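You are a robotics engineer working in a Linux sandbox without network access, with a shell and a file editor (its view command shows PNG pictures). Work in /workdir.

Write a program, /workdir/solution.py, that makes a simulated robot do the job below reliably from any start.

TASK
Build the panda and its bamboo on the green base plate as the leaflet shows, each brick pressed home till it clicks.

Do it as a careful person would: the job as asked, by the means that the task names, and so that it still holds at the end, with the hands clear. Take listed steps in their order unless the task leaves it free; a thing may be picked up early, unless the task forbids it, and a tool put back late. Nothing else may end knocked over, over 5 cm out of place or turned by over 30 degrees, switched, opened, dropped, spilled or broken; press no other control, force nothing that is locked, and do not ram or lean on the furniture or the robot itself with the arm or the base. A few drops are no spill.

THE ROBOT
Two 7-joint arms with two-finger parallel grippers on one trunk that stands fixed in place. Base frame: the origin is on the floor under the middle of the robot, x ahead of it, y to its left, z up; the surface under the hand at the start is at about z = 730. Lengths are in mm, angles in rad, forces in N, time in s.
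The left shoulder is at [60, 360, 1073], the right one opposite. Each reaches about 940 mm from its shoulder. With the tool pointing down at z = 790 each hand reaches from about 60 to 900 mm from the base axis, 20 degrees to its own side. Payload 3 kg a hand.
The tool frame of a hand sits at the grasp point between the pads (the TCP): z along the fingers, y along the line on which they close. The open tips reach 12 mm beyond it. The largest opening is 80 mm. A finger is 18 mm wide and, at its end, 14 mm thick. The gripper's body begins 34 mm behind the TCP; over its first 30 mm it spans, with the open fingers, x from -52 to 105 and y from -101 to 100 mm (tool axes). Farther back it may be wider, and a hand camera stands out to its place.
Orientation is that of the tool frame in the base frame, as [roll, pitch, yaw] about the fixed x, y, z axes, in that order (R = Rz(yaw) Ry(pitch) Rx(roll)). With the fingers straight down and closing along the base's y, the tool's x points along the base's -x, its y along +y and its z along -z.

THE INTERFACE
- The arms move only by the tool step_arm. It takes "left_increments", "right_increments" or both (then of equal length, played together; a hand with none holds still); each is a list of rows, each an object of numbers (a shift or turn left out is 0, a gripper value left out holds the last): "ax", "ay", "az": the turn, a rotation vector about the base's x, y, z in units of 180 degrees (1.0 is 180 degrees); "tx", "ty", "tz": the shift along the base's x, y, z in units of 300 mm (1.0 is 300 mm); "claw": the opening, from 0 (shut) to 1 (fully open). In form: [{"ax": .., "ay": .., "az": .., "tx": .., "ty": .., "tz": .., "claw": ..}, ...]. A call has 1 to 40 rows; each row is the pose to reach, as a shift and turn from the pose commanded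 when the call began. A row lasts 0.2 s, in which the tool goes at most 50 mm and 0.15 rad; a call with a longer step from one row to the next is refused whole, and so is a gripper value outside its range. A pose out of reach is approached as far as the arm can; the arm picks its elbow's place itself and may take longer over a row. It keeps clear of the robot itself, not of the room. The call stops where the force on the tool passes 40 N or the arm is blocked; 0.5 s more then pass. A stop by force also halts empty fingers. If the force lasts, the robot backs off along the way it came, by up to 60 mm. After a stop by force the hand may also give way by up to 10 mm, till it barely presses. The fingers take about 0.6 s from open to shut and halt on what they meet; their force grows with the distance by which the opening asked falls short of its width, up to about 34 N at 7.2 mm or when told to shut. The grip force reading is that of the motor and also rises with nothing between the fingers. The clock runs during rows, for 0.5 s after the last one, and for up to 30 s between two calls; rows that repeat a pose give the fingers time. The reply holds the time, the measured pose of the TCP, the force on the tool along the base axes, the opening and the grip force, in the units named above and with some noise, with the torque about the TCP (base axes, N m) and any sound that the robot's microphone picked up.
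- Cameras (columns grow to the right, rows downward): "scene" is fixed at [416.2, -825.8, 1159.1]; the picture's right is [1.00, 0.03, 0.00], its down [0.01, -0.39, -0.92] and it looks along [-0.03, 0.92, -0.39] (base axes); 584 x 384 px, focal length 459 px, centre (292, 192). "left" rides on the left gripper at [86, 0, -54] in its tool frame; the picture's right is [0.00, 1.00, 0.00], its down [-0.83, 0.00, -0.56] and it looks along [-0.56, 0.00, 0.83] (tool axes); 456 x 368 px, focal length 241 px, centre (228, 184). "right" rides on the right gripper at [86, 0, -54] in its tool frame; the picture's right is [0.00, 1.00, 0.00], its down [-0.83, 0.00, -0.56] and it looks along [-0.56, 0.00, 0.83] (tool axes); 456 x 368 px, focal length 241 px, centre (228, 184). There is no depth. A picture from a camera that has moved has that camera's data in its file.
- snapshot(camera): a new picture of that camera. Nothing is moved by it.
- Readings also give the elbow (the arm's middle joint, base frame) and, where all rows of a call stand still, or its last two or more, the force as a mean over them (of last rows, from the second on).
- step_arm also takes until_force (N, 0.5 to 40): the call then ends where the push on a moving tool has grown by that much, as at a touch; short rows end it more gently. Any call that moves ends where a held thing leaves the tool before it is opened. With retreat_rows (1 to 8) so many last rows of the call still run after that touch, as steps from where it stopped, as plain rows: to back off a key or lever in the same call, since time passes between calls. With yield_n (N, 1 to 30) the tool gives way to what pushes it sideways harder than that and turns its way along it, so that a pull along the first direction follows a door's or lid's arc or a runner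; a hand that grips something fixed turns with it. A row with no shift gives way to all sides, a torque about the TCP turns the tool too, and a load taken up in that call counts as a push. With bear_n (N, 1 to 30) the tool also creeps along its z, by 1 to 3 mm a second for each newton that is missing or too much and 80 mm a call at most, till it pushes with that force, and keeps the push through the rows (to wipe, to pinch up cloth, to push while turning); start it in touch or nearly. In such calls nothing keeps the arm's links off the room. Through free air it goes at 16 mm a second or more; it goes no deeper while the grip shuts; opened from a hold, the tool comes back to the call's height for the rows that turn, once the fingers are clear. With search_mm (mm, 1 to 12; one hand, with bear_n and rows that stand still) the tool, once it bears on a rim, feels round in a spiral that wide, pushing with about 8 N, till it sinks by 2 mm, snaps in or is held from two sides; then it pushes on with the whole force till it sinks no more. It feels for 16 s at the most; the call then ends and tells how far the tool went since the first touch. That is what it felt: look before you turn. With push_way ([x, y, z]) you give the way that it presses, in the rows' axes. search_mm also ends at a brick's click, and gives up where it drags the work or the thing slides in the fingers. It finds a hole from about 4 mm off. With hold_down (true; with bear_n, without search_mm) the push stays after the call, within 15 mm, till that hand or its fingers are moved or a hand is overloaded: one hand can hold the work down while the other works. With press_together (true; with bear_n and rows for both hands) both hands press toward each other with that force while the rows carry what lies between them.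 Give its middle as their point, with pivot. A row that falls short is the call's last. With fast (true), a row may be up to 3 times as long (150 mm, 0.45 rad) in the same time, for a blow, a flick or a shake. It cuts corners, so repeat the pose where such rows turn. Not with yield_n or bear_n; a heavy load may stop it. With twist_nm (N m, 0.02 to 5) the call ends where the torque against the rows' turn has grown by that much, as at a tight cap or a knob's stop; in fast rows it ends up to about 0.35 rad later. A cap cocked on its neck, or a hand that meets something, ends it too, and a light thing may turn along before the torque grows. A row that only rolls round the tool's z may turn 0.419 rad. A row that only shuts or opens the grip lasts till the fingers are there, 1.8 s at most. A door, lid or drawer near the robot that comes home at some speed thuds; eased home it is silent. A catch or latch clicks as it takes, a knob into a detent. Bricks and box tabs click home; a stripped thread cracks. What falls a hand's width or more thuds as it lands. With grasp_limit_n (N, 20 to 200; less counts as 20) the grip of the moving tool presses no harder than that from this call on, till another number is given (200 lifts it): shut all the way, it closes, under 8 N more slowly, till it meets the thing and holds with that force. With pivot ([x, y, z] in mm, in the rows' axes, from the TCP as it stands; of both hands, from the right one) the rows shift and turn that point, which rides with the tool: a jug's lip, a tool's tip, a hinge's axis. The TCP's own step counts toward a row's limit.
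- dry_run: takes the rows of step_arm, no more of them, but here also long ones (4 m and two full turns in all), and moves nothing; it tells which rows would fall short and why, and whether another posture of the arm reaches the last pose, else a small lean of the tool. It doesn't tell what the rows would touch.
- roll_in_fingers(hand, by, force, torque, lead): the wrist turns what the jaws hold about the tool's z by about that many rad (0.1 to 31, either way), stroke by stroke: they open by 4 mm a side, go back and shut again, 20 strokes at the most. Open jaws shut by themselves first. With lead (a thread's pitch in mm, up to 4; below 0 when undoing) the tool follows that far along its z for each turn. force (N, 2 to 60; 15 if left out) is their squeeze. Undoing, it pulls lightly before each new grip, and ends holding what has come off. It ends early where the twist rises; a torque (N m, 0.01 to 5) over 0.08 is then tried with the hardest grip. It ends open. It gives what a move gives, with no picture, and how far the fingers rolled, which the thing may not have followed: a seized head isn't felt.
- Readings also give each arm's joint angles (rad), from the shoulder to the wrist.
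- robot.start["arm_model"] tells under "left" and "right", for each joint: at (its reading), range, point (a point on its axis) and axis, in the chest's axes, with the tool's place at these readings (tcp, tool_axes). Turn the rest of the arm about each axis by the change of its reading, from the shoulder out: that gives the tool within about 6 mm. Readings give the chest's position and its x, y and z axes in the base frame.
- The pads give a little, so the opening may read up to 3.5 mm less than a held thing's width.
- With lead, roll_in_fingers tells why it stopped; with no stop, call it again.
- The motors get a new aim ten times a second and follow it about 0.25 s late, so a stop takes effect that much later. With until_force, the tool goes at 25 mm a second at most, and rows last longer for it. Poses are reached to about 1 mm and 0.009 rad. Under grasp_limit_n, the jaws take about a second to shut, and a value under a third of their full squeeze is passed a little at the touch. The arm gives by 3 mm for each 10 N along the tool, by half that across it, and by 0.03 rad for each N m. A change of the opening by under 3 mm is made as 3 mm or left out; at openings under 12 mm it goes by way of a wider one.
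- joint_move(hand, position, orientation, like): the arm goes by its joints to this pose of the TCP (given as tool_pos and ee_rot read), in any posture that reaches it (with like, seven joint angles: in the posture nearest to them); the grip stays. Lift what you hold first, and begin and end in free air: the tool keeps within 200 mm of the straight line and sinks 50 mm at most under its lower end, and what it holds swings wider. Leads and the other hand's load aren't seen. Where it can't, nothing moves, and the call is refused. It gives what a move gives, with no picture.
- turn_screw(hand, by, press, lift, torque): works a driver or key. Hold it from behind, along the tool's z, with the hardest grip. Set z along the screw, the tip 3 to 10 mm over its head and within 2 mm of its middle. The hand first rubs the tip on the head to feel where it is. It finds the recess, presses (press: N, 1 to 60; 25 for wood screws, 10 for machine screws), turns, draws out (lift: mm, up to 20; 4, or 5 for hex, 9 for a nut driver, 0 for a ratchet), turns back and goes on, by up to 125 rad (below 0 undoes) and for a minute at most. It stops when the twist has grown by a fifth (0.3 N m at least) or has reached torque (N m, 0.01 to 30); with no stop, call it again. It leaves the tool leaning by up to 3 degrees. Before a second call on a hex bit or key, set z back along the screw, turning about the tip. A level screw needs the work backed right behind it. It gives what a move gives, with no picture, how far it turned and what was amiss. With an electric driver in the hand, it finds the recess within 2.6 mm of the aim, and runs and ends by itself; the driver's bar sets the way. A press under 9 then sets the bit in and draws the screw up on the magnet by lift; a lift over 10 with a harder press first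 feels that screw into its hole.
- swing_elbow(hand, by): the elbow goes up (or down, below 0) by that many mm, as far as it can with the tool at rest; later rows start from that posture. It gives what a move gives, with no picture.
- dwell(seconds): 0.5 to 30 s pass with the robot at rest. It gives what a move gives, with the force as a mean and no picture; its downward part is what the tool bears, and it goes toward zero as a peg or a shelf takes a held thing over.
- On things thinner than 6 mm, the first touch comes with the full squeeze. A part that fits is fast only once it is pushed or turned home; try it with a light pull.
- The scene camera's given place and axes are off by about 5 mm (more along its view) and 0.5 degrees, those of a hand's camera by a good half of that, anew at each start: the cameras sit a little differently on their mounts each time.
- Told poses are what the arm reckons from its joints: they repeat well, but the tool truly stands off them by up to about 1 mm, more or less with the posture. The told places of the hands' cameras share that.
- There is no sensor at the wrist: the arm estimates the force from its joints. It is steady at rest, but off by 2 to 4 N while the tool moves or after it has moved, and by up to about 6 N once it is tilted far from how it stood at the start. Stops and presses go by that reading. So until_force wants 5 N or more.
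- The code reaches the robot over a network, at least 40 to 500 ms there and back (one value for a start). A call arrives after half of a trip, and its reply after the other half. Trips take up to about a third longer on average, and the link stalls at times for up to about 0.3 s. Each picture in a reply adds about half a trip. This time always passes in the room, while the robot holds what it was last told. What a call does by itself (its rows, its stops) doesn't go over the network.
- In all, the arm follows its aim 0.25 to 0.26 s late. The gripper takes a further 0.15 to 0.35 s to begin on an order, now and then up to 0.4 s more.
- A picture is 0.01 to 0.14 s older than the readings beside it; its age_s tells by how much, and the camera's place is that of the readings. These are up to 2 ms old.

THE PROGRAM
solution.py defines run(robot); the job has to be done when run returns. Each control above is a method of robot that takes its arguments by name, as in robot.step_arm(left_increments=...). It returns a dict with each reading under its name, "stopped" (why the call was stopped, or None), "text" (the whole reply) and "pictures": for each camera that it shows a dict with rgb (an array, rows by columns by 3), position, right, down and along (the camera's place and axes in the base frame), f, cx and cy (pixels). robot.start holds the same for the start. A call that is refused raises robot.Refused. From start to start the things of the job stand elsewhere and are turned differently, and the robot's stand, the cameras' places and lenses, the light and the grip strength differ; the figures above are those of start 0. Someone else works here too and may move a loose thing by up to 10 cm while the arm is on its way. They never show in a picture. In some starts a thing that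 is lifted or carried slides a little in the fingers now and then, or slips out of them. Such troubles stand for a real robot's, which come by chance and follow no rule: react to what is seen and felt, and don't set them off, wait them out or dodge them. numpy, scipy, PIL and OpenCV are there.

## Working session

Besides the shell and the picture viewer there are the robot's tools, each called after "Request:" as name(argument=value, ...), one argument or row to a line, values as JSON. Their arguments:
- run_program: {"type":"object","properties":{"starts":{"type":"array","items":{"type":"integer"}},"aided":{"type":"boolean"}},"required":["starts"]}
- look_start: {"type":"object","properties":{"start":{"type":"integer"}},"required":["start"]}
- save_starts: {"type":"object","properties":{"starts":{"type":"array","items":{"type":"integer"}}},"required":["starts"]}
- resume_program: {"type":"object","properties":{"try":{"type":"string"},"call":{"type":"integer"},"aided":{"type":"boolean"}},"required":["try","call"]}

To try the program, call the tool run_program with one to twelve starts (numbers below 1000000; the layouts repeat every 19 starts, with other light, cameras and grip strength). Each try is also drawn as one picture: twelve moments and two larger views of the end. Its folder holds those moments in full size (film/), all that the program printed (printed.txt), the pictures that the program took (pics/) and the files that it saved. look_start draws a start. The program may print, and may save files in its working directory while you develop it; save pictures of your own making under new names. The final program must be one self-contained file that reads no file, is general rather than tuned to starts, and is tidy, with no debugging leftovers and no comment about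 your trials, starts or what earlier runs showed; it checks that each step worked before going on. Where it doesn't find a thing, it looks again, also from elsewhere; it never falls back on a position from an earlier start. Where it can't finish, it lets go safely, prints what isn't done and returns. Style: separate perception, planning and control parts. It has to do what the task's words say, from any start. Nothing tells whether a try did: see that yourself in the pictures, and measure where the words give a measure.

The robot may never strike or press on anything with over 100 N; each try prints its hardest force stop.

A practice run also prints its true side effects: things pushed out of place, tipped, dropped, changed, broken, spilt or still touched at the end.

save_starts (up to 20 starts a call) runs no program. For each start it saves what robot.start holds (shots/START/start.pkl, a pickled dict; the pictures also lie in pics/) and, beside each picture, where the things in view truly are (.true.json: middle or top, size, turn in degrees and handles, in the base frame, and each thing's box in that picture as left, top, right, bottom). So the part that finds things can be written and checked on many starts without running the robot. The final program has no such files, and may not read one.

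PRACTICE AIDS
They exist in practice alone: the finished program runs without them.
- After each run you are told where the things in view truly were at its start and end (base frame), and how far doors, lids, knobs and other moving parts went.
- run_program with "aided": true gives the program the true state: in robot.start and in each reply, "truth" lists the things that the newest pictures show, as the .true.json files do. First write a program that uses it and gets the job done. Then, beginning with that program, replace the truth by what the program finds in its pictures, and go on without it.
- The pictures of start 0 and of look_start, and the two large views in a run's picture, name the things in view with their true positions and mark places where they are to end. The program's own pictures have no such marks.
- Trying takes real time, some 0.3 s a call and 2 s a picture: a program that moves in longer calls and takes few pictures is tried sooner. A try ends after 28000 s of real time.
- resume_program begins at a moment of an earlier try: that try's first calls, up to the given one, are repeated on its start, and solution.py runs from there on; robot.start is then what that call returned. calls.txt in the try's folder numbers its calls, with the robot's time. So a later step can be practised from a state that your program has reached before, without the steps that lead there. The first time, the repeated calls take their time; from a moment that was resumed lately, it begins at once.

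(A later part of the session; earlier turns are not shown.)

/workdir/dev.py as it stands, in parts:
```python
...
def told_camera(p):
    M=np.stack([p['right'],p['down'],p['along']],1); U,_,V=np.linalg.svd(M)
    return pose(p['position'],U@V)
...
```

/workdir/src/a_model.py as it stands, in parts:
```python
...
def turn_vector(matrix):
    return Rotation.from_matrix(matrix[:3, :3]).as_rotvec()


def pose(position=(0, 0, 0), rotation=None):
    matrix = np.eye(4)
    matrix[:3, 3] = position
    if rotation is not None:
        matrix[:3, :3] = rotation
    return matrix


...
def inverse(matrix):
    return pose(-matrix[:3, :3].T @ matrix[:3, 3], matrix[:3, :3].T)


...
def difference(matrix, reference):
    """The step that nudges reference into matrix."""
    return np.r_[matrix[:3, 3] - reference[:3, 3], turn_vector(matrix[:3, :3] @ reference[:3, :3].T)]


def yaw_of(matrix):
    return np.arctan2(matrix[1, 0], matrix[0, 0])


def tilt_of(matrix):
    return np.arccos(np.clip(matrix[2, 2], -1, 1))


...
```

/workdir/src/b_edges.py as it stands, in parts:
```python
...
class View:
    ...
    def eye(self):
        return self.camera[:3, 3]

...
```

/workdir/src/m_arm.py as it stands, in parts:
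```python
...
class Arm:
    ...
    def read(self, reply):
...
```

```bash
cd /workdir && cat src/c_colour.py src/d_table.py
```

```text
# ======================================================================================
# Perception: colours, and finding loose bricks
# ======================================================================================

def ramp(values, zero, one):
    return np.clip((values - zero) / (one - zero), 0, 1).astype(np.float32)


def tints(rgb):
    """Warmth (red over blue), greenness and brightness of each pixel, as logarithms."""
    red, green, blue = cv2.split(np.log(cv2.GaussianBlur(rgb.astype(np.float32), (0, 0), 0.8) + 4))
    return red - blue, green - (red + blue) / 2, green


def mat_tint(views, near=None):
    """Warmth and greenness of the mat in these views: the bluest of the large, even patches."""
    warmth, greenness = (np.concatenate([tints(v.rgb)[i][v.hidden == 0] for v in views]) for i in (0, 1))
    plain = np.abs(greenness) < 0.2
    counts, bins = np.histogram(warmth[plain], 150, (-1.5, 1.5))
    counts = np.convolve(counts, [1, 2, 3, 2, 1], "same") / 3
    middles = bins[:-1] + 0.01
    if near is None:
        first = middles[np.argmax(counts > 0.35 * counts.max())]
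        counts = counts * (middles < first + 0.15)
    else:
        counts = counts * (np.abs(middles - near[0]) < 0.12)
        if counts.max() < 0.05 * len(warmth):
            return near
    mat = plain & (np.abs(warmth - middles[counts.argmax()]) < 0.05)
    return float(np.median(warmth[mat])), float(np.median(greenness[mat]))


def colour_maps(view, reference):
    """How much each pixel looks like mat, wood or a brick's colour. The mat's tint takes the camera's cast out."""
    warmth, greenness, brightness = tints(view.rgb)
    reference = mat_tint([view], reference)
    warmth, greenness = warmth - reference[0], greenness - reference[1]
    shown = view.hidden == 0
    mat = (np.abs(warmth) < 0.17) & (np.abs(greenness) < 0.07) & shown
    wood = (warmth > 0.58) & (warmth < 1.2) & (greenness > -0.05) & (greenness < 0.2) & shown
    ground = mat | wood
    if not ground.any():
        ground = shown
    ground = ground & (brightness > np.median(brightness[ground]) - 0.9)
    for _ in range(2):
        small = cv2.resize(np.dstack([brightness * ground, ground]).astype(np.float32), None, fx=0.25, fy=0.25,
                           interpolation=cv2.INTER_AREA)
        small = cv2.GaussianBlur(small, (0, 0), 5) + 0.01 * cv2.GaussianBlur(small, (0, 0), 25) + 1e-5 * small.mean((0, 1))
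        light = brightness - cv2.resize(small[..., 0] / small[..., 1], brightness.shape[::-1])
        ground = ground & (light > -0.45)
    green = ramp(greenness - 0.25 * np.maximum(warmth - 0.5, 0), 0.1, 0.2)
    orange = ramp(warmth, 1.1, 1.35) * ramp(light, -1.2, -0.8)
    grey = ramp(warmth, 0.12, 0.22) * ramp(warmth, 0.62, 0.5) * ramp(greenness, -0.14, -0.08)
    white = np.maximum(grey * ramp(light, -0.45, -0.1), ramp(light, 0.2, 0.35) * ramp(warmth, 0.62, 0.5))
    black = np.maximum(grey * ramp(light, 0.0, -0.25), ramp(light, -0.5, -0.8))
    maps = {"mat": mat & ground, "wood": wood & ground, "green": green, "orange": orange,
            "white": white * (1 - green), "black": black * (1 - green) * (1 - orange)}
    return {name: np.float32(values * shown) for name, values in maps.items()}


Sighting = namedtuple("Sighting", "kind pose quality")


def loose_model(kind):
    return edge_model((own_block(kind),), 2.5 if kind is BASE_PLATE else 1.5)


def symmetry(kind):
    return np.pi / 2 if kind.length == kind.width else np.pi


def outline_quality(view, maps, kind, placed):
    """How well the kind's outline at this pose parts its colour from the surroundings, and how much of those is bare."""
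    outline = view.outline(apply(placed, loose_model(kind).corners()))
    inside, ring = inside_and_ring(outline)
    inside, ring = inside & (view.hidden == 0), ring & (view.hidden == 0)
    if inside.sum() < 10 or ring.sum() < 10:
        return 0.0, 0.0
    colour = maps[kind.colour]
    return colour[inside].mean() - colour[ring].mean(), (maps["mat"] + maps["wood"])[ring].mean()


def judge(view, maps, kind, guess, spread):
    """Fits a kind near a guess. The quality adds up edges and outline; a true brick gets over 1."""
    fit = fit_pose(loose_model(kind), [view], guess, spread, reaches=(1.8, 1.3, 1.0, 0.8))
    return Sighting(kind, fit.pose, fit.support + outline_quality(view, maps, kind, fit.pose)[0])


def explain_patch(view, maps, patch, kinds, level):
    """The sightings of all kinds that could lie in a patch of their colour, the likeliest first."""
    rows, columns = np.nonzero(patch)
    middle = np.array([columns.min() + columns.max(), rows.min() + rows.max()]) / 2
    extent = max(np.ptp(rows), np.ptp(columns)) / 2
    region = maps[kinds[0].colour] * cv2.dilate(patch, np.ones((7, 7), np.uint8))
    sightings = []
    for kind in kinds:
        model = loose_model(kind)
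        x, y, _ = view.on_level(middle, level + kind.height * 0.6)
        area = view.outline(apply(flat_pose(x, y, level, 0), model.corners())).sum()
        if not 0.5 < len(rows) / max(area, 1) < 9:
            continue
        radius = int(np.clip(extent - 0.4 * np.sqrt(area), 4, 60))
        step = min(0.2, 0.45 / kind.length)
        matches = [slide_to_match(view, model, flat_pose(x, y, level, yaw), radius, region)
                   for yaw in np.arange(0, symmetry(kind), step)]
        _, guess = max(matches, key=lambda match: match[0])
        sightings.append(judge(view, maps, kind, guess, [3, 3, 3, 0.05, 0.05, 0.1]))
    return sorted(sightings, key=lambda s: -s.quality)


def find_bricks(view, maps, kinds, level, wanted=lambda place: True):
    """All upright bricks of these kinds in a view: for each, its sightings as the kinds that it may be."""
    found = []
    for colour in sorted({kind.colour for kind in kinds}):
        alike = [kind for kind in kinds if kind.colour == colour]
        mask = cv2.morphologyEx(np.uint8(maps[colour] > 0.4), cv2.MORPH_CLOSE, np.ones((2, 2), np.uint8))
        for _ in range(3):
            mask = cv2.morphologyEx(mask, cv2.MORPH_OPEN, np.ones((4, 4), np.uint8))
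            count, labels, _, middles = cv2.connectedComponentsWithStats(mask)
            for label in range(1, count):
                patch = np.uint8(labels == label)
                ring = inside_and_ring(patch)[1] & (view.hidden == 0)
                bare = (maps["mat"] + maps["wood"])[ring].sum() / max(ring.sum(), 1)
                sightings = []
                if bare > 0.3 and wanted(view.on_level(middles[label], level + 10)):
                    sightings = explain_patch(view, maps, patch, alike, level)
                if not sightings or sightings[0].quality < 0.9:
                    mask[patch > 0] = 0
                    continue
                corners = apply(sightings[0].pose, loose_model(sightings[0].kind).corners())
                mask[view.outline(corners, grow=2) > 0] = 0
                if view.shows(view.project(corners), margin=2).all():
                    found.append(sightings)
    return found


# ======================================================================================
# Perception: the table, and the cameras' mounts
# ======================================================================================

TABLE_LEVEL = 730.0
MAT_THICKNESS = 6.0


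class TableMap:
    """The mat's outline and the heights of whatever else stands on the table, carved from the views."""

    CELL = 3.0
    ORIGIN = np.array([100.0, -850.0])
    SHAPE = (340, 570)

    def __init__(self, looks, mat_level):
        self.mat_level, self.table_level = mat_level, mat_level - MAT_THICKNESS
        self.places = self.ORIGIN + self.CELL * np.dstack(np.mgrid[:self.SHAPE[0], :self.SHAPE[1]])
        self._find_mat(looks)
        self._carve(looks)

    def _read(self, view, image, level):
        pixels = view.project(np.dstack([self.places, np.full(self.SHAPE, level)]))
        return cv2.remap(image, pixels.astype(np.float32), None, cv2.INTER_LINEAR)

    def _find_mat(self, looks):
        mat = sum(self._read(view, maps["mat"], self.mat_level) for view, maps in looks)
        wood = sum(self._read(view, maps["wood"], self.mat_level) for view, maps in looks)
        mask = cv2.morphologyEx(np.uint8(mat > wood + 0.3), cv2.MORPH_OPEN, np.ones((7, 7), np.uint8))
        _, labels, stats, _ = cv2.connectedComponentsWithStats(mask, connectivity=4)
        points = self.places[labels == 1 + stats[1:, cv2.CC_STAT_AREA].argmax()]
        middle, size, degrees = cv2.minAreaRect(points.astype(np.float32))
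        self.mat_pose = flat_pose(*middle, self.mat_level, np.radians(degrees))
        self.mat_half = np.array(size) / 2 + self.CELL / 2

    def within_mat(self, points):
        """How far inside the mat's edge the points lie; below 0 outside."""
        points = np.asarray(points, float)
        local = (points[..., :2] - self.mat_pose[:2, 3]) @ self.mat_pose[:2, :2]
        return (self.mat_half - np.abs(local)).min(-1)

    def ground(self, points, margin=0.0):
        return np.where(self.within_mat(points) > -margin, self.mat_level, self.table_level)

    def _carve(self, looks):
        """A place is free from the height at which some camera sees bare table through it."""
        bare = []
        for view, maps in looks:
            pixels = np.dstack(np.meshgrid(np.arange(view.rgb.shape[1]), np.arange(view.rgb.shape[0])))
            on_mat = self.within_mat(view.on_level(pixels, self.mat_level)) > -8
            mask = np.uint8(maps["wood"] + maps["mat"] * on_mat + maps["brick"] > 0.5)
            mask = cv2.morphologyEx(mask, cv2.MORPH_CLOSE, np.ones((4, 4), np.uint8))
            bare.append(np.float32(cv2.morphologyEx(mask, cv2.MORPH_OPEN, np.ones((7, 7), np.uint8))))
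        height = np.full(self.SHAPE, 300.0)
        for level in np.r_[240:80:-20, 80:-1:-8]:
            free = sum(self._read(view, mask, self.table_level + level) for (view, _), mask in zip(looks, bare)) > 0.5
            height[free] = level
        _, labels, stats, _ = cv2.connectedComponentsWithStats(np.uint8(height == 0))
        top = np.zeros(self.SHAPE, np.uint8)
        cv2.fillConvexPoly(top, cv2.convexHull(cv2.findNonZero(np.uint8(labels == 1 + stats[1:, cv2.CC_STAT_AREA].argmax()))), 1)
        self.top = top > 0
        behind = np.maximum.accumulate(self.top, axis=0)
        height[~behind | (self.within_mat(self.places) > 4)] = 0
        # What the views can't bound is taken to rise no more steeply than the leaflet on its stand.
        depth = cv2.distanceTransform(np.uint8(height > 0), cv2.DIST_L2, 5) * self.CELL
        self.height = np.minimum(height, np.maximum(LOW_THING_HEIGHT, LEAFLET_SLOPE * depth + 8))

    def cell(self, points):
        index = np.round((np.asarray(points)[..., :2] - self.ORIGIN) / self.CELL).astype(int)
        return tuple(np.moveaxis(index.clip(0, np.array(self.SHAPE) - 1), -1, 0))


LOW_THING_HEIGHT = 45.0
LEAFLET_SLOPE = np.tan(np.radians(60))


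def solve_mount(shots, plate):
    """The camera's true pose in its told frame, and the plate's pose, from fits of the plate in several views.

    Each shot holds the told pose of the camera and the plate's pose as that camera saw it.
    """
    def misses(values):
        mount, placed = nudged(np.eye(4), values[:6]), nudged(plate, values[6:])
        rows = [difference(told @ mount @ seen, placed) / [0.4, 0.4, 0.4, 0.002, 0.002, 0.002] for told, seen in shots]
        level = placed[:2, 2] / 0.001
        return np.concatenate(rows + [values[:3] / 2.0, values[3:6] / 0.004, level])
    solution = least_squares(misses, np.zeros(12), loss="soft_l1", x_scale=[1, 1, 1, 0.005, 0.005, 0.005] * 2)
    return nudged(np.eye(4), solution.x[:6]), nudged(plate, solution.x[6:])
```

```bash
cd /workdir && cat src/h_path.py src/m_arm.py dev.py sheet.py; ls src; ls runs
```

```text
FULL_OPENING = 80.0
POINTING_DOWN = np.diag([-1.0, 1.0, -1.0])
CAMERA_IN_TOOL = np.array([86.0, 0.0, -54.0])


def hand_rotation(yaw, lean=0.0):
    """Fingers down, the camera behind them as seen along yaw; a lean tips the wrist away from the camera's side."""
    return turn((0, 0, yaw)) @ turn((0, lean, 0)) @ POINTING_DOWN


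def wrist_yaw(arm, tool):
    """The hand's turn about the vertical, unwound as the last joint has to take it, and the tilt that is left."""
    x, y, z, w = Rotation.from_matrix(tool[:3, :3] @ POINTING_DOWN).as_quat()
    bearing = np.arctan2(*(tool[:2, 3] - arm.shoulder[:2])[::-1])
    middle = bearing - arm.sign * np.pi / 4
    yaw = middle + wrapped(2 * np.arctan2(z, w) - middle)
    return yaw, turn_vector(turn((0, 0, -yaw)) @ tool[:3, :3] @ POINTING_DOWN), yaw - middle


def plan_path(arm, start, targets, pace=1.0):
    """Rows along straight lines through the targets, with the last joint kept off its ends."""
    def unwound(tool):
        yaw, tilt, _ = wrist_yaw(arm, tool)
        return np.r_[tool[:3, 3], tilt, yaw]
    path = []
    for first, last in zip([start, *targets], targets):
        first, last = unwound(first), unwound(last)
        change = last - first
        rows = max(np.linalg.norm(change[:3]) / 46, (np.linalg.norm(change[3:6]) + abs(change[6])) / 0.145) / pace
        count = max(1, int(np.ceil(rows)))
        shares = np.arange(1, count + 1) / count if count < 3 else np.r_[np.arange(0.5, count) / count, 1]
        for state in first + shares[:, None] * change:
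            path.append(pose(state[:3], turn((0, 0, state[6])) @ turn(state[3:6]) @ POINTING_DOWN))
    return path


def finger_hulls(opening):
    """Corners of the pads and of the shanks above them, in the tool frame."""
    hulls = []
    for side in (np.array([1, 1, 1]), np.array([1, -1, 1])):
        inner = opening / 2
        hulls.append(side * box_corners((-9, inner - 1, -9), (9, inner + 14, 12)))
        hulls.append(side * np.r_[box_corners((-9, inner + 6, -9), (9, inner + 16, -6)),
                                  box_corners((-11, inner, -45), (11, inner + 28, -32))])
    return hulls


# ======================================================================================
# Control: one arm with its camera
# ======================================================================================

class Arm:
    """Moves one hand to absolute poses and takes its pictures."""

    def __init__(self, robot, side):
        self.robot, self.side = robot, side
        self.sign = 1 if side == "left" else -1
        self.shoulder = np.array(robot.start["arm_model"][side]["point"][0]) + robot.start["chest position"]
        self.mount_error = np.eye(4)        # the camera's true pose in its told frame
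        self.read(robot.start)
        self.aim = self.tool
        self.claw = 1.0

    def read(self, reply):
        def reading(name):
            return np.array(reply[f"{self.side}_{name}"], float)
        self.tool = pose(reading("tool_pos"), Rotation.from_euler("xyz", reading("ee_rot")).as_matrix())
        self.force = reading("wrist_force")
        self.opening = float(reading("gripper_width"))
        self.reply = reply
        return reply

    def row(self, target, origin=None):
        step = difference(target, self.aim if origin is None else origin) / ([300.0] * 3 + [np.pi] * 3)
        return dict(zip(("tx", "ty", "tz", "ax", "ay", "az"), map(float, step)))

    def play(self, poses, opening=None, **options):
        """One call of step_arm through these poses."""
        if opening is not None:
            self.claw = float(np.clip(opening / FULL_OPENING, 0, 1))
        rows = [dict(self.row(p), **({} if opening is None else {"claw": self.claw})) for p in poses]
        reply = self.read(self.robot.step_arm(**{f"{self.side}_increments": rows}, **options))
        self.aim = self.tool if reply["stopped"] else poses[-1]
        return reply

    def move(self, *targets, opening=None, pace=1.0):
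        """Goes through the poses in free air. Tells whether the hand got there."""
        path = plan_path(self, self.aim, targets, pace)
        while path:
            count = next((i for i, p in enumerate(path[:40]) if np.linalg.norm(difference(p, self.aim)[3:]) > 2.8), 40)
            if self.play(path[:count], opening)["stopped"]:
                return False
            path = path[count:]
        miss = difference(self.tool, self.aim)
        if np.linalg.norm(miss[:3]) > 3 or np.linalg.norm(miss[3:]) > 0.03:
            self.aim = self.tool
            return False
        return True

    def picture(self):
        return self.robot.snapshot(camera=self.side)["pictures"][self.side]
import glob, pickle, time
exec(''.join(open(f).read() for f in sorted(glob.glob('/workdir/src/[a-y]_*.py'))))
from sheet import sheet
np.set_printoptions(precision=2,suppress=True,linewidth=170)
def told_camera(p):
    M=np.stack([p['right'],p['down'],p['along']],1); U,_,V=np.linalg.svd(M)
    return pose(p['position'],U@V)
def draw(view, items, k=4, crop=None, pad=12):
    im=cv2.resize(view.rgb,None,fx=k,fy=k,interpolation=cv2.INTER_CUBIC)
    allp=[]
    for it in items:
        m,T=it[:2]; idx=m.seen(view,T,it[2] if len(it)>2 else None)
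        px=view.project(apply(T,m.points[idx])); allp.append(px)
        for q,g in zip((px+0.5)*k-0.5,m.group[idx]):
            cv2.circle(im,(int(q[0]*16),int(q[1]*16)),16,[(255,0,0),(255,255,0),(255,0,255),(0,255,255)][g],-1,cv2.LINE_AA,4)
    if crop is True:
        a=np.concatenate(allp); lo=np.maximum(a.min(0)-pad,0).astype(int)*k; hi=(a.max(0)+pad).astype(int)*k
        return im[lo[1]:hi[1],lo[0]:hi[0]]
    if crop: return im[crop[1]*k:crop[3]*k,crop[0]*k:crop[2]*k]
    return im
def kind_of(name):
    n=name.replace('two','2').replace('-by-','x').replace('four','4').replace('six','6').replace('one','1').replace('building ','')
    return next((k for k in globals().values() if isinstance(k,Kind) and k.name==n),ORANGE_2X2)
def truth_pose(t):
    k=kind_of(t['name']); return flat_pose(t['centre'][0],t['centre'][1],t['centre'][2]-(k.height+4.2)/2-0.3,np.radians(t['yaw']))
KINDS=[k for k in list(globals().values()) if isinstance(k,Kind)]
def make_view(p,err=np.eye(4),grow=8):
    v=View(p,told_camera(p)@err)
    for h in finger_hulls(p['opening']): v.hidden|=v.outline(apply(p['tool'],h),grow)
    return v
def paint(maps):
    C=dict(mat=(0,0,160),wood=(110,80,30),green=(0,255,0),orange=(255,140,0),white=(255,255,255),black=(255,0,255))
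    return np.clip(sum(maps[k][...,None]*np.array(c) for k,c in C.items()),0,255).astype(np.uint8)
import numpy as np, cv2
def sheet(ims, path, cols=4, k=1.0, labels=None):
    ims=[np.ascontiguousarray(cv2.resize(i,None,fx=k,fy=k,interpolation=cv2.INTER_CUBIC)) for i in ims]
    if labels:
        for i,l in zip(ims,labels): cv2.putText(i,str(l),(4,14),0,0.45,(255,0,255),1,cv2.LINE_AA)
    H=max(i.shape[0] for i in ims); W=max(i.shape[1] for i in ims)
    ims=[np.pad(i,((0,H-i.shape[0]),(0,W-i.shape[1]),(0,0))) for i in ims]
    while len(ims)%cols: ims.append(np.zeros_like(ims[0]))
    cv2.imwrite(path,np.vstack([np.hstack(ims[i:i+cols]) for i in range(0,len(ims),cols)])[...,::-1])
a_model.py
b_edges.py
c_colour.py
d_table.py
h_path.py
m_arm.py
002_start0
003_start0
004_start0
005_start1
006_start11
007_start0
007_start11
008_start12
008_start2
008_start6
008_start7
008_start9
```

```bash
cd /workdir && sed -n '/^def run/,$p' solution.py; cat t.py; ls runs/004_start0 runs/004_start0/*/ | head -60; cat runs/004_start0/printed.txt | head -80
```

```text
def run(robot):
    arms={s:Arm(robot,s) for s in ('left','right')}
    pics=[]; truth={}
    def snap(a,tag):
        rep=robot.snapshot(camera=a.side); p=dict(rep['pictures'][a.side]); p.update(tag=tag,side=a.side,tool=a.tool,opening=a.opening); pics.append(p)
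        for t in rep['truth'] if isinstance(rep['truth'],list) else rep['truth']['things']: truth[(t['name'],tuple(t['centre']))]=t
    def park(a): print(a.move(pose((380,a.sign*500,1060),hand_rotation(0))))
    park(arms['right'])
    for s in ('left','right'):
        a=arms[s]
        R=hand_rotation(0,np.radians(20))
        for x,y in ((600,400),(600,130),(330,130),(330,400)):
            print(a.move(pose(np.array([x,a.sign*y,1110])-R@CAMERA_IN_TOOL,R)),end=' '); snap(a,'survey')
        c=[t for t in truth.values() if t['name']=='green base plate']
        if c:
            c=np.array(c[0]['centre'])
            for yaw,lean in ((0,20),(-a.sign*75,0)):
                R=hand_rotation(np.radians(yaw),np.radians(lean))
                cam=c-R@np.array([-.47,0,.883])*200
                print(a.move(pose(cam-R@CAMERA_IN_TOOL,R)),end=' '); snap(a,'cal')
        if s=='left': park(a)
    pickle.dump((pics,list(truth.values())),open('pics.pkl','wb'))
from dev import *
ims=[];ims2=[]
for d in sorted(glob.glob('runs/00[78]_*')):
    P,T=pickle.load(open(d+'/pics.pkl','rb')); looks=[]
    for side in ('left','right'):
        V=[make_view(p) for p in P if p['side']==side and p['tag']=='survey']
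        ref=mat_tint(V)
        for j,v in enumerate(V):
            maps=colour_maps(v,ref); F=find_bricks(v,maps,KINDS,735)
            if d.endswith('start11') and j in (0,2): ims2+=[draw(v,[(loose_model(s[0].kind),s[0].pose) for s in F],1)[::-1,::-1],paint(maps)[::-1,::-1]]
            maps['brick']=np.zeros_like(maps['mat'])
            for s in F:
                if s[0].quality>1.15: maps['brick']+=v.outline(apply(s[0].pose,loose_model(s[0].kind).corners()),3)
            looks.append((v,maps))
    pickle.dump(looks,open(f'v/looks{d[-2:]}.pkl','wb')) if 0 else None
    t=time.time(); M=TableMap(looks,736); print(d,M.mat_pose[:2,3],np.degrees(yaw_of(M.mat_pose)),M.mat_half*2,time.time()-t)
    im=cv2.applyColorMap(np.clip(M.height*2.5,0,255).astype(np.uint8),cv2.COLORMAP_TURBO)[...,::-1].copy()
    im[abs(M.within_mat(M.places))<2]=255
    for t in T:
        if 'brick' in t['name'] or 'plate' in t['name']:
            k=kind_of(t['name']); c=apply(truth_pose(t),box_corners((-k.length*8,-k.width*8,0),(k.length*8,k.width*8,0)))
            cv2.polylines(im,[cv2.convexHull(np.stack(M.cell(c)[::-1],1).astype(np.int32))],True,(255,255,0))
    ims.append(im[::-1,::-1])
sheet(ims,'v/a.png',3); sheet(ims2,'v/b.png',4)
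runs/004_start0:
calls.txt
film
film.png
pics
pics.pkl
printed.txt
solution.py

runs/004_start0/film/:
00_0s.png
01_7s.png
02_12s.png
03_17s.png
04_22s.png
05_28s.png
06_40s.png
07_45s.png
08_51s.png
09_56s.png
10_61s.png
11_63s.png

runs/004_start0/pics/:
000_left.json
000_left.png
000_right.json
000_right.png
000_scene.json
000_scene.png
003_right.json
003_right.png
006_right.json
006_right.png
008_right.json
008_right.png
011_right.json
011_right.png
013_right.json
013_right.png
016_right.json
016_right.png
019_right.json
019_right.png
021_right.json
021_right.png
024_right.json
024_right.png
026_right.json
026_right.png
028_right.json
028_right.png
031_right.json
031_right.png
033_right.json
033_right.png
035_right.json
035_right.png
040_right.json
040_right.png
move left [ 400  450 1050] -> [400.0, 449.8, 1050.5] None [] 3.27
move right [516.   53.8 835.6] -> [515.5, 53.9, 835.3] None [] 4.13
move right [554.7  47.  826.5] -> [553.8, 46.8, 827.2] None [] 2.37
move right [492.2  58.  832.7] -> [493.4, 58.0, 832.9] None [] 2.51
move right [515.5  54.9 835.6] -> [516.0, 54.3, 834.8] None [] 3.3
move right [515.2  53.  835.6] -> [514.9, 53.4, 835.6] None [] 5.25
move right [471.7  61.6 913.6] -> [471.4, 61.4, 914.0] None [] 3.37
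move right [576.1  43.2 948.8] -> [576.3, 43.6, 948.6] None [] 2.19
move right [ 391 -334  830] -> [391.8, -333.8, 829.6] None [] 3.56
move right [ 391 -334  780] -> [391.2, -333.3, 781.1] None [] 1.2
move right [ 391 -334  753] -> [390.1, -334.9, 752.0] None [] 2.14
    {'stopped': None, 'time': 30.1, 'right_tool_pos': [390.1, -334.9, 752.0], 'right_ee_rot': [-3.14, 0.0, -2.585], 'right_wrist_force': [-0.5, 0.4, 0.7], 'right_moment': [0.11, -0.06, -0.11], 'right_gripper_width': 55.9, 'right_grasp_force': 0.0}
move right [ 390.1 -334.9  752. ] -> [390.2, -334.9, 752.1] None [] 4.71
    {'stopped': None, 'time': 32.1, 'right_tool_pos': [390.2, -334.9, 752.1], 'right_ee_rot': [-3.14, 0.0, -2.585], 'right_wrist_force': [-0.4, 0.4, 0.7], 'right_moment': [0.12, -0.05, -0.09], 'right_gripper_width': 31.2, 'right_grasp_force': 34.4}
move right [ 391 -334  800] -> [390.4, -333.9, 800.8] None [] 3.08
    {'stopped': None, 'time': 33.7, 'right_tool_pos': [390.4, -333.9, 800.8], 'right_ee_rot': [-3.14, 0.0, -2.585], 'right_wrist_force': [0.1, -0.3, -2.0], 'right_moment': [0.15, 0.04, -0.1], 'right_gripper_width': 31.2, 'right_grasp_force': 33.9}
move right [536.3  82.7 809.4] -> [536.2, 82.7, 808.7] None [] 7.18
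move right [536.3  82.7 779.4] -> [537.1, 82.4, 779.6] None [] 2.5
move right [536.3  82.7 767.4] -> [536.3, 82.5, 768.2] None [] 2.22
    {'stopped': None, 'time': 39.8, 'right_tool_pos': [536.3, 82.5, 768.2], 'right_ee_rot': [-3.138, -0.004, 2.967], 'right_wrist_force': [-0.4, -0.9, 0.4], 'right_moment': [0.24, -0.11, -0.1], 'right_gripper_width': 30.8, 'right_grasp_force': 33.4}
move right [536.3  82.7 767.4] -> [536.0, 83.2, 766.8] None [] 2.42
    {'stopped': None, 'time': 40.8, 'right_tool_pos': [536.0, 83.2, 766.8], 'right_ee_rot': [-3.14, 0.005, 2.967], 'right_wrist_force': [0.4, -1.4, 0.6], 'right_moment': [0.29, -0.02, -0.16], 'right_gripper_width': 30.8, 'right_grasp_force': 33.6}
move right [536.3  82.7 767.4] -> [536.1, 82.1, 766.9] None [] 1.99
    {'stopped': None, 'time': 41.8, 'right_tool_pos': [536.1, 82.1, 766.9], 'right_ee_rot': [-3.14, 0.005, 2.967], 'right_wrist_force': [0.5, 0.3, -0.4], 'right_moment': [0.17, 0.1, -0.13], 'right_gripper_width': 30.8, 'right_grasp_force': 33.4}
    {'stopped': None, 'time': 43.7, 'right_tool_pos': [536.1, 82.1, 765.9], 'right_ee_rot': [-3.14, 0.005, 2.967], 'right_wrist_force': [0.8, -0.1, 0.1], 'right_mean force': [0.73, -0.11, 0.1], 'right_moment': [0.21, 0.08, -0.16], 'right_gripper_width': 30.8, 'right_grasp_force': 33.4}
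    {'stopped': None, 'time': 45.1, 'right_tool_pos': [535.9, 82.5, 764.3], 'right_ee_rot': [-3.14, 0.005, 2.967], 'right_wrist_force': [0.4, 0.2, 0.5], 'right_mean force': [0.55, 0.27, 0.44], 'right_moment': [0.2, 0.04, -0.14], 'right_gripper_width': 30.8, 'right_grasp_force': 33.5}
    {'stopped': None, 'time': 46.5, 'right_tool_pos': [536.1, 82.3, 763.9], 'right_ee_rot': [-3.14, 0.005, 2.967], 'right_wrist_force': [-0.4, -0.4, 3.0], 'right_mean force': [-0.45, -0.32, 2.65], 'right_moment': [0.23, 0.04, -0.07], 'right_gripper_width': 30.8, 'right_grasp_force': 33.4}
    {'stopped': None, 'time': 47.9, 'right_tool_pos': [536.4, 82.5, 763.8], 'right_ee_rot': [3.141, 0.002, 2.969], 'right_wrist_force': [-1.9, -1.4, 7.4], 'right_mean force': [-1.59, -1.43, 7.02], 'right_moment': [0.18, 0.09, -0.06], 'right_gripper_width': 30.8, 'right_grasp_force': 33.4}
    {'stopped': None, 'time': 49.3, 'right_tool_pos': [536.6, 83.0, 763.8], 'right_ee_rot': [-3.142, -0.002, 2.969], 'right_wrist_force': [-2.4, -2.0, 9.5], 'right_mean force': [-2.3, -1.94, 9.32], 'right_moment': [0.18, 0.14, -0.03], 'right_gripper_width': 30.8, 'right_grasp_force': 33.7}
    {'stopped': None, 'time': 50.7, 'right_tool_pos': [536.9, 83.3, 763.8], 'right_ee_rot': [-3.142, -0.002, 2.967], 'right_wrist_force': [-1.2, -0.7, 12.5], 'right_mean force': [-1.79, -1.27, 12.16], 'right_moment': [0.12, 0.19, -0.05], 'right_gripper_width': 30.8, 'right_grasp_force': 33.2}
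    {'stopped': None, 'time': 52.1, 'right_tool_pos': [537.0, 83.3, 763.8], 'right_ee_rot': [-3.142, -0.002, 2.969], 'right_wrist_force': [-1.9, -1.2, 14.5], 'right_mean force': [-1.9, -1.33, 14.5], 'right_moment': [0.1, 0.21, -0.05], 'right_gripper_width': 30.8, 'right_grasp_force': 33.3}
    {'stopped': None, 'time': 53.4, 'right_tool_pos': [537.0, 83.3, 763.8], 'right_ee_rot': [-3.142, -0.002, 2.969], 'right_wrist_force': [-2.5, -1.9, 16.5], 'right_mean force': [-2.59, -1.97, 16.57], 'right_moment': [0.11, 0.27, -0.04], 'right_gripper_width': 30.8, 'right_grasp_force': 33.8}
    {'stopped': None, 'time': 54.9, 'right_tool_pos': [537.1, 83.4, 763.7], 'right_ee_rot': [-3.142, -0.004, 2.969], 'right_wrist_force': [-3.9, -3.2, 20.5], 'right_mean force': [-4.01, -3.34, 20.68], 'right_moment': [0.07, 0.33, -0.03], 'right_gripper_width': 30.8, 'right_grasp_force': 33.9}
    {'stopped': None, 'time': 56.3, 'right_tool_pos': [537.3, 83.5, 763.6], 'right_ee_rot': [-3.142, -0.004, 2.969], 'right_wrist_force': [-4.7, -3.9, 22.7], 'right_mean force': [-4.82, -4.12, 22.77], 'right_moment': [0.07, 0.32, -0.02], 'right_gripper_width': 30.8, 'right_grasp_force': 33.1}
    {'stopped': None, 'time': 57.7, 'right_tool_pos': [537.5, 83.6, 763.6], 'right_ee_rot': [-3.142, -0.004, 2.969], 'right_wrist_force': [-6.4, -5.5, 26.9], 'right_mean force': [-6.38, -5.59, 26.94], 'right_moment': [0.07, 0.33, 0.0], 'right_gripper_width': 30.8, 'right_grasp_force': 33.9}
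    {'stopped': None, 'time': 59.1, 'right_tool_pos': [537.6, 83.7, 763.6], 'right_ee_rot': [-3.142, -0.002, 2.969], 'right_wrist_force': [-6.9, -6.1, 28.9], 'right_mean force': [-7.2, -6.35, 29.1], 'right_moment': [0.04, 0.35, -0.03], 'right_gripper_width': 30.8, 'right_grasp_force': 34.0}
time: 59.1
left_tool_pos: [399.3, 449.7, 1050.7]
left_ee_rot: [3.14, 0.0, 3.14]
left_wrist_force: [0.1, -0.4, -0.6]
left_mean force: [0.1, -0.48, -0.59]
left_moment: [0.0, -0.02, 0.03]
left_gripper_width: 80.2
left_grasp_force: 0.0
left_joint angles: [-0.044, -0.609, -0.206, 2.697, -0.136, 1.047, -0.147]
left_elbow: [-55.0, 372.1, 1378.0]
right_tool_pos: [537.6, 83.7, 763.6]
right_ee_rot: [-3.142, -0.002, 2.969]
right_wrist_force: [-6.9, -6.1, 28.9]
right_mean force: [-7.2, -6.35, 29.1]
right_moment: [0.04, 0.35, -0.03]
right_gripper_width: 30.8
right_grasp_force: 34.0
right_joint angles: [0.869, 0.78, -0.126, 1.766, 0.161, 0.607, 0.82]
right_elbow: [249.0, -151.9, 1240.1]
right joints allow a turn about the tool's z of: [1.571, -5.061]
chest position: [-0.4, -0.2, 1072.9]
chest axes: [[1.0, 0.0, 0.0006], [0.0, 1.0, 0.0002], [-0.0006, -0.0002, 1.0]]
    {'stopped': None, 'time': 61.5, 'right_tool_pos': [537.8, 83.6, 763.2], 'right_ee_rot': [-3.142, -0.002, 2.967], 'right_wrist_force': [-0.8, -0.2, 0.0], 'right_mean force': [-0.83, -0.16, 1.47], 'right_moment': [0.23, -0.09, -0.06], 'right_gripper_width': 47.9, 'right_grasp_force': 0.0}
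move right [536.3  82.7 809.4] -> [534.6, 82.0, 795.4] None [] 2.48
```

View /workdir/start0/pics/000_scene.png

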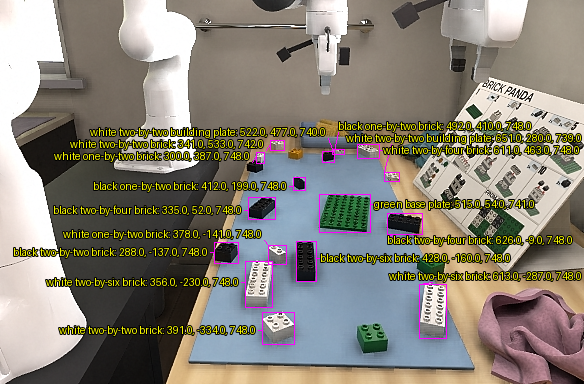

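```bash
cd /workdir && cat > t.py <<'EOF'
from dev import *
P=pickle.load(open('runs/004_start0/pics.pkl','rb'))
print(type(P),len(P))
if isinstance(P,tuple): P=P[0]
for p in P:
    if 'tool' not in p: p['tool']=pose(p['pose'][0],p['pose'][1]); p['opening']=p['w']
    print(p['tag'],p['tool'][:3,3],np.degrees(yaw_of(p['tool'])),np.degrees(np.pi-tilt_of(p['tool'])),p['opening'], difference(inverse(p['tool'])@told_camera(p),np.eye(4)), p['f'],p['cx'],p['cy'])
cal=[p for p in P if p['tag'].startswith('cal')]
import json
T=[t for t in json.load(open(glob.glob('shots/0/**/*scene*.true.json',recursive=True)[0]))['things'] if 'base plate' in t['name']] if 0 else None
print(open(glob.glob('shots/0/**/*scene*.true.json',recursive=True)[0]).read()[:1500])
EOF
python3 t.py
```

```text
<class 'list'> 17
cal [515.5  53.9 835.3] 169.88198625628908 0.37773122648652213 80.2 [ 85.31  -2.18 -55.19  -0.47  -0.46   1.52] 241.4 228.0 184.0
cal [553.8  46.8 827.2] 170.11116937434142 24.92821551179961 80.2 [ 85.29  -2.11 -55.77  -0.47  -0.47   1.52] 241.4 228.0 184.0
cal [493.4  58.  832.9] 169.71009891774986 15.011765208244594 80.2 [ 85.12  -1.67 -54.92  -0.47  -0.47   1.52] 241.4 228.0 184.0
cal [516.   54.3 834.8] -119.51899606428972 0.14648618307409042 80.2 [ 87.46  -0.49 -56.17  -0.47  -0.47   1.52] 241.4 228.0 184.0
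cal [514.9  53.4 835.6] 99.69465635276325 0.2884843087383693 80.2 [ 84.9   -0.63 -55.28  -0.47  -0.47   1.52] 241.4 228.0 184.0
cal [471.4  61.4 914. ] 170.28305671288066 0.24668166677508696 80.2 [ 85.36  -1.55 -55.44  -0.47  -0.47   1.52] 241.4 228.0 184.0
cal [576.3  43.6 948.6] 169.88198625628908 34.32071356640315 80.2 [ 86.14  -1.12 -55.49  -0.47  -0.47   1.52] 241.4 228.0 184.0
over [ 391.8 -333.8  829.6] -148.22418160034397 0.3403086307647046 55.9 [ 86.72  -1.43 -55.18  -0.47  -0.47   1.52] 241.4 228.0 184.0
near [ 391.2 -333.3  781.1] -147.59392802570008 0.09125232891905564 55.9 [ 86.66  -1.7  -54.6   -0.47  -0.47   1.52] 241.4 228.0 184.0
at [ 390.1 -334.9  752. ] -148.1095900413178 0.09125232892701975 55.9 [ 86.67  -1.4  -55.5   -0.47  -0.47   1.52] 241.4 228.0 184.0
grip [ 390.2 -334.9  752.1] -148.1095900413178 0.09125232892701975 31.2 [ 86.67  -1.4  -55.4   -0.47  -0.47   1.52] 241.4 228.0 184.0
lift [ 390.4 -333.9  800.8] -148.1095900413178 0.09125232892701975 31.2 [ 86.66  -1.76 -55.4   -0.47  -0.47   1.52] 241.4 228.0 184.0
hover50 [536.2  82.7 808.7] 169.88198625628908 0.38898851695017744 30.8 [ 85.36  -2.03 -55.24  -0.47  -0.46   1.52] 241.4 228.0 184.0
hover20 [537.1  82.4 779.6] 169.99657781531525 0.3889885169529763 30.8 [ 85.83  -1.74 -55.38  -0.47  -0.47   1.52] 241.4 228.0 184.0
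hover8 [536.1  82.1 766.9] 169.99657781531525 0.300661066474483 30.8 [ 85.58  -1.52 -55.33  -0.47  -0.47   1.52] 241.4 228.0 184.0
pressed [537.6  83.7 763.6] 170.11116937434142 0.11694419325787654 30.8 [ 85.62  -1.49 -55.23  -0.47  -0.47   1.52] 241.4 228.0 184.0
after [534.6  82.  795.4] 169.99657781531525 0.11694419326098077 47.9 [ 85.13  -1.57 -55.73  -0.47  -0.47   1.52] 241.4 228.0 184.0
{"time_s": 0.0, "things": [{"name": "green base plate", "centre": [515.0, 54.0, 741.0], "size": [160.0, 96.0, 11.0], "yaw": 80.0, "tilt": 0, "foot_top_z": [736.0, 747.0], "box": [319, 194, 370, 232]}, {"name": "white two-by-two brick", "centre": [341.0, 533.0, 742.0], "size": [32.0, 32.0, 23.0], "yaw": 34.0, "tilt": 0, "foot_top_z": [730.0, 753.0], "box": [270, 140, 284, 150]}, {"name": "black two-by-four brick", "centre": [335.0, 52.0, 748.0], "size": [64.0, 32.0, 23.0], "yaw": -112.0, "tilt": 0, "foot_top_z": [736.0, 759.0], "box": [248, 197, 275, 219]}, {"name": "black two-by-four brick", "centre": [626.0, -9.0, 748.0], "size": [64.0, 32.0, 23.0], "yaw": 160.0, "tilt": 0, "foot_top_z": [736.0, 759.0], "box": [387, 213, 422, 234]}, {"name": "white two-by-two building plate", "centre": [651.0, 280.0, 739.0], "size": [32.0, 32.0, 11.0], "yaw": 8.0, "tilt": 12, "foot_top_z": [730.0, 748.0], "box": [384, 172, 399, 181]}, {"name": "white two-by-two building plate", "centre": [522.0, 477.0, 740.0], "size": [32.0, 32.0, 11.0], "yaw": -57.0, "tilt": 12, "foot_top_z": [730.0, 750.0], "box": [332, 149, 344, 154]}, {"name": "white two-by-four brick", "centre": [611.0, 463.0, 748.0], "size": [64.0, 32.0, 23.0], "yaw": -60.0, "tilt": 0, "foot_top_z": [736.0, 759.0], "box": [357, 144, 379, 158]}, {"name": "black two-by-six brick", "centre": [428.0, -160.0, 748.0], "size": [96.0, 32.0, 23.0], "yaw":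 -89.0, "tilt": 0, "foot_top_z": [736.0, 759.0], "box": [296, 241, 316, 281]}, {"name": "wh
```

```bash
cd /workdir && cat > t.py <<'EOF'
from dev import *
np.set_printoptions(precision=3)
for s in (0,1,2,3):
    S=pickle.load(open(f'shots/{s}/start.pkl','rb'))
    for side in ('left','right'):
        T=pose(S[side+'_tool_pos'],Rotation.from_euler('xyz',S[side+'_ee_rot']).as_matrix())
        p=S['pictures'][side]
        print(s,side,difference(inverse(T)@told_camera(p),np.eye(4)),p['f'])
print({k:v for k,v in p.items() if k!='rgb'})
for d in ('007_start0','008_start2'):
  P,_=pickle.load(open(f'runs/{d}/pics.pkl','rb'))
  for p in P: print(p['side'],p['tool'][:3,3],difference(inverse(p['tool'])@told_camera(p),np.eye(4)))
print({k:v for k,v in p.items() if k!='rgb'})
EOF
python3 t.py
```

```text
0 left [ 86.      0.25  -54.6    -0.467  -0.468   1.52 ] 241.4
0 right [ 85.799  -1.602 -55.201  -0.467  -0.468   1.52 ] 241.4
1 left [ 85.7    -0.243 -54.4    -0.468  -0.469   1.519] 241.4
1 right [ 88.5    -0.641 -55.3    -0.468  -0.469   1.52 ] 241.4
2 left [ 86.5    -0.484 -54.7    -0.469  -0.467   1.517] 241.4
2 right [ 86.801   1.482 -55.599  -0.468  -0.468   1.515] 241.4
3 left [ 86.6    -0.239 -54.8    -0.466  -0.467   1.52 ] 241.4
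3 right [ 86.898   1.216 -55.3    -0.466  -0.467   1.521] 241.4
{'position': array([ 499. , -214.3, 1032.4]), 'right': array([-0.001,  1.   , -0.001]), 'down': array([0.828, 0.001, 0.561]), 'along': array([ 0.561, -0.001, -0.828]), 'f': 241.4, 'cx': 228.0, 'cy': 184.0, 'age_s': 0.111}
left [ 661.7  399.8 1029.6] [ 85.499   0.789 -54.632  -0.47   -0.468   1.521]
left [ 662.6  129.5 1030.2] [ 85.959   0.623 -54.557  -0.467  -0.469   1.52 ]
left [ 391.9  130.3 1029.8] [ 85.384   0.104 -54.857  -0.467  -0.465   1.522]
left [ 392.   399.8 1030. ] [ 85.92    0.218 -54.507  -0.471  -0.465   1.521]
left [549.5  53.6 858.9] [ 86.201   0.478 -54.403  -0.467  -0.47    1.521]
left [512.8  61.9 863.8] [ 86.097   0.4   -54.328  -0.467  -0.469   1.521]
right [ 661.9 -400.1 1029.7] [ 86.137  -1.431 -55.326  -0.47   -0.468   1.521]
right [ 662.4 -129.8 1028.9] [ 86.467  -1.914 -55.545  -0.468  -0.466   1.52 ]
right [ 392.1 -130.3 1029. ] [ 86.834  -1.862 -55.865  -0.467  -0.466   1.52 ]
right [ 391.2 -400.8 1029.4] [ 85.865  -1.11  -55.353  -0.466  -0.47    1.52 ]
right [548.7  54.1 858.8] [ 86.103  -2.097 -55.232  -0.471  -0.468   1.521]
right [512.5  46.1 863.8] [ 87.678  -0.78  -55.25   -0.468  -0.469   1.522]
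left [ 662.   400.1 1030.4] [ 86.33   -0.111 -53.705  -0.468  -0.469   1.516]
left [ 662.   129.6 1029.5] [ 87.004  -0.413 -54.1    -0.468  -0.47    1.518]
left [ 391.7  130.4 1029.4] [ 86.44   -0.622 -54.303  -0.467  -0.466   1.517]
left [ 392.   400.5 1029.6] [ 86.799  -0.495 -54.29   -0.471  -0.467   1.518]
left [559.8  30.6 858.7] [ 86.722  -0.306 -53.789  -0.466  -0.47    1.517]
left [524.   38.9 863.6] [ 85.903  -0.912 -54.302  -0.469  -0.466   1.515]
right [ 662.7 -399.7 1029.7] [ 87.16    1.586 -54.275  -0.468  -0.468   1.516]
right [ 662.1 -129.9 1029.8] [ 87.253   1.432 -55.055  -0.469  -0.468   1.517]
right [ 392.1 -130.  1029.9] [ 86.98    1.688 -55.074  -0.467  -0.468   1.517]
right [ 392.5 -400.5 1029.7] [ 87.157   1.771 -55.082  -0.466  -0.472   1.516]
right [561.   30.  858.8] [ 87.237   1.689 -55.592  -0.468  -0.47    1.517]
right [523.7  22.3 864. ] [ 84.455   0.286 -55.37   -0.466  -0.468   1.518]
{'position': array([501.5, -59.3, 919.2]), 'right': array([-0.966,  0.257, -0.004]), 'down': array([0.21 , 0.799, 0.563]), 'along': array([ 0.148,  0.544, -0.826]), 'f': 241.4, 'cx': 228.0, 'cy': 184.0, 'age_s': 0.101, 'tag': 'cal', 'side': 'right', 'tool': array([[ -0.258,  -0.966,   0.002, 523.7  ],
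       [ -0.966,   0.258,   0.002,  22.3  ],
       [ -0.002,  -0.002,  -1.   , 864.   ],
       [  0.   ,   0.   ,   0.   ,   1.   ]]), 'opening': 79.9}
```

```bash
cd /workdir && cat > t.py <<'EOF'
from dev import *
np.set_printoptions(precision=2)
def fit(P,name):
    A=np.concatenate([np.c_[p['tool'][:3,:3],np.eye(3)] for p in P]); b=np.concatenate([p['position']-p['tool'][:3,3]-p['tool'][:3,:3]@[86,0,-54] for p in P])
    x=np.linalg.solve(A.T@A+np.eye(6)*0.01,A.T@b); r=(b-A@x)
    print(name,'m',x[:3],'d',x[3:],'res',r.std(), 'only m',(b-A[:,:3]@np.linalg.lstsq(A[:,:3],b,rcond=None)[0]).std(),'only d',(b.reshape(-1,3)-b.reshape(-1,3).mean(0)).std())
    return r.reshape(-1,3)
P=pickle.load(open('runs/004_start0/pics.pkl','rb'))
for p in P: p['tool']=pose(p['pose'][0],p['pose'][1]); p['opening']=p['w']
print(fit(P,'004'))
for d in sorted(glob.glob('runs/00[78]_*')):
  P,_=pickle.load(open(f'{d}/pics.pkl','rb'))
  for s in ('left','right'): fit([p for p in P if p['side']==s],d+s)
for s in range(19):
    S=pickle.load(open(f'shots/{s}/start.pkl','rb')); o=[]
    for side in ('left','right'):
        T=pose(S[side+'_tool_pos'],Rotation.from_euler('xyz',S[side+'_ee_rot']).as_matrix())
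        p=S['pictures'][side]; M=inverse(T)@told_camera(p)
        o+=[M[:3,3], 1000*turn_vector(M[:3,:3]@np.array([[0,1,0],[-.8281,0,-.5606],[-.5606,0,.8281]]))]
    print(s,*o)
EOF
python3 t.py
```

```text
004 m [-0.1  -0.16 -0.84] d [ 0.1  -1.56  0.52] res 0.29050522104096205 only m 0.5178586908286741 only d 0.3082025370033334
[[ 0.12 -0.53 -0.16]
 [ 0.48 -0.53  0.05]
 [ 0.35 -0.06 -0.24]
 [-0.59  0.04  0.81]
 [-0.39  0.49 -0.09]
 [ 0.19  0.09  0.09]
 [-0.11  0.59  0.16]
 [-0.13  0.04 -0.18]
 [ 0.08 -0.15 -0.76]
 [-0.11  0.1   0.14]
 [-0.11  0.1   0.04]
 [ 0.09 -0.2   0.04]
 [ 0.1  -0.38 -0.13]
 [-0.31 -0.01  0.01]
 [-0.03  0.16 -0.03]
 [-0.06  0.2  -0.13]
 [ 0.41  0.03  0.37]]
runs/007_start0left m [-0.12  0.11 -0.09] d [0.25 0.32 0.41] res 0.22748753778356126 only m 0.23880327411149174 only d 0.23165086964157602
runs/007_start0right m [ 0.31 -0.19 -0.78] d [ 0.25 -1.49  0.6 ] res 0.28853960708738735 only m 0.44701434056657624 only d 0.2921420065019064
runs/007_start11left m [-0.08 -0.22 -0.12] d [ 0.11 -0.14  0.34] res 0.18367968091235135 only m 0.19273183678543945 only d 0.19633577120054999
runs/007_start11right m [ 0.15  0.08 -0.55] d [-1.42 -0.72  0.7 ] res 0.25792959449568637 only m 0.49364971230902965 only d 0.2637827468445836
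runs/008_start12left m [-0.02 -0.26 -0.24] d [-0.44  0.58  0.33] res 0.16768266567142903 only m 0.2566904012499972 only d 0.18771301709038538
runs/008_start12right m [-0.08 -0.16 -0.66] d [1.49 0.81 1.09] res 0.23509182732028508 only m 0.4832053031289166 only d 0.23961092769468423
runs/008_start2left m [-0.08 -0.19 -0.03] d [-0.69 -0.2   0.26] res 0.20561865518167083 only m 0.28559265882534157 only d 0.2132087831999205
runs/008_start2right m [ 0.47 -0.56 -0.16] d [-0.34  2.18  1.07] res 0.2390252986250144 only m 0.6715026835047435 only d 0.2993520282812143
runs/008_start6left m [ 0.11 -0.07 -0.09] d [ 0.   -0.35  0.32] res 0.23132417140455144 only m 0.2561582466096319 only d 0.23381634737030407
runs/008_start6right m [-0.15  0.25 -0.34] d [-1.76  0.63  0.85] res 0.29325417597306397 only m 0.6195047648142162 only d 0.31062065145880907
runs/008_start7left m [0.31 0.05 0.01] d [-0.58 -0.23  0.47] res 0.2001152535651971 only m 0.2740386051124584 only d 0.21667217001027186
runs/008_start7right m [ 0.28 -0.35 -0.5 ] d [0.67 2.03 1.12] res 0.1767536324853475 only m 0.6067186319163412 only d 0.19479004290854768
runs/008_start9left m [ 0.28 -0.15 -0.36] d [0.53 0.75 0.01] res 0.2376795859154792 only m 0.32871959425771946 only d 0.25290015810694816
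runs/008_start9right m [-0.13 -0.28 -0.82] d [ 0.68 -1.39  0.86] res 0.26381515250339777 only m 0.4234062001093621 only d 0.2736999485749367
0 [ 86.     0.25 -54.6 ] [ 0.19 -1.8   0.49] [ 85.8  -1.6 -55.2] [ 0.1  -1.72  0.15]
1 [ 85.7   -0.24 -54.4 ] [ 0.8  -3.16 -0.18] [ 88.5   -0.64 -55.3 ] [ 0.37 -3.16  0.38]
2 [ 86.5   -0.48 -54.7 ] [-0.19 -2.52 -2.98] [ 86.8    1.48 -55.6 ] [ 0.91 -2.66 -4.1 ]
3 [ 86.6   -0.24 -54.8 ] [ 0.55 -0.44 -0.08] [ 86.9    1.22 -55.3 ] [ 0.69 -0.18  0.94]
4 [ 85.6   -0.48 -54.5 ] [-1.8  -0.64 -0.91] [ 87.3   -1.29 -55.2 ] [-0.51 -1.72  0.08]
5 [ 86.1    1.07 -54.1 ] [ 0.74 -2.02  1.28] [ 84.9   -0.87 -55.3 ] [ 0.38 -2.48  1.21]
6 [ 86.31  -0.46 -54.23] [-0.37 -1.06 -1.54] [ 87.6    0.63 -55.3 ] [-0.26 -0.94 -1.88]
7 [ 86.75   0.26 -54.51] [-2.88 -0.92  0.31] [ 85.2    1.92 -55.5 ] [-2.73 -1.36 -0.1 ]
8 [ 86.    -0.39 -53.9 ] [-0.62 -2.3  -1.33] [ 87.32  -1.55 -55.53] [ 1.19 -2.94 -0.82]
9 [ 85.96   0.73 -54.54] [-1.2  -4.36  1.44] [ 85.    -1.48 -55.6 ] [-0.99 -4.02  1.51]
10 [ 87.01   0.37 -54.53] [ 0.41 -2.58  0.78] [ 84.4    1.08 -55.4 ] [ 0.58 -1.14  0.42]
11 [ 86.    -0.57 -54.4 ] [-2.94 -2.3  -0.06] [ 88.11  -0.5  -55.12] [-2.41 -3.22 -0.07]
12 [ 86.74   0.43 -54.36] [0.42 0.86 0.4 ] [ 84.5    0.97 -55.5 ] [ 0.79  1.36 -0.97]
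13 [ 86.2    0.79 -54.5 ] [ 1.29 -3.02 -0.8 ] [ 84.5  -0.5 -55.1] [-0.23 -3.11 -0.45]
14 [ 87.2    0.12 -54.7 ] [-0.19 -2.94 -0.33] [ 85.3    1.96 -55.7 ] [ 0.54 -2.66 -0.2 ]
15 [ 86.15  -0.68 -54.29] [-0.6  -3.47 -1.85] [ 86.6   0.9 -53.3] [-1.15 -2.98 -0.08]
16 [ 86.49   0.06 -54.47] [ 0.31 -1.16 -0.79] [ 84.7    0.97 -55.5 ] [ 1.   -1.66 -0.42]
17 [ 86.5    0.36 -54.4 ] [ 0.66 -2.3  -2.21] [ 84.8   -0.28 -55.3 ] [-0.23 -1.53 -3.44]
18 [ 86.25  -0.78 -54.21] [-0.98 -3.88  1.63] [ 86.9    1.53 -55.2 ] [-0.87 -3.38 -0.26]
```

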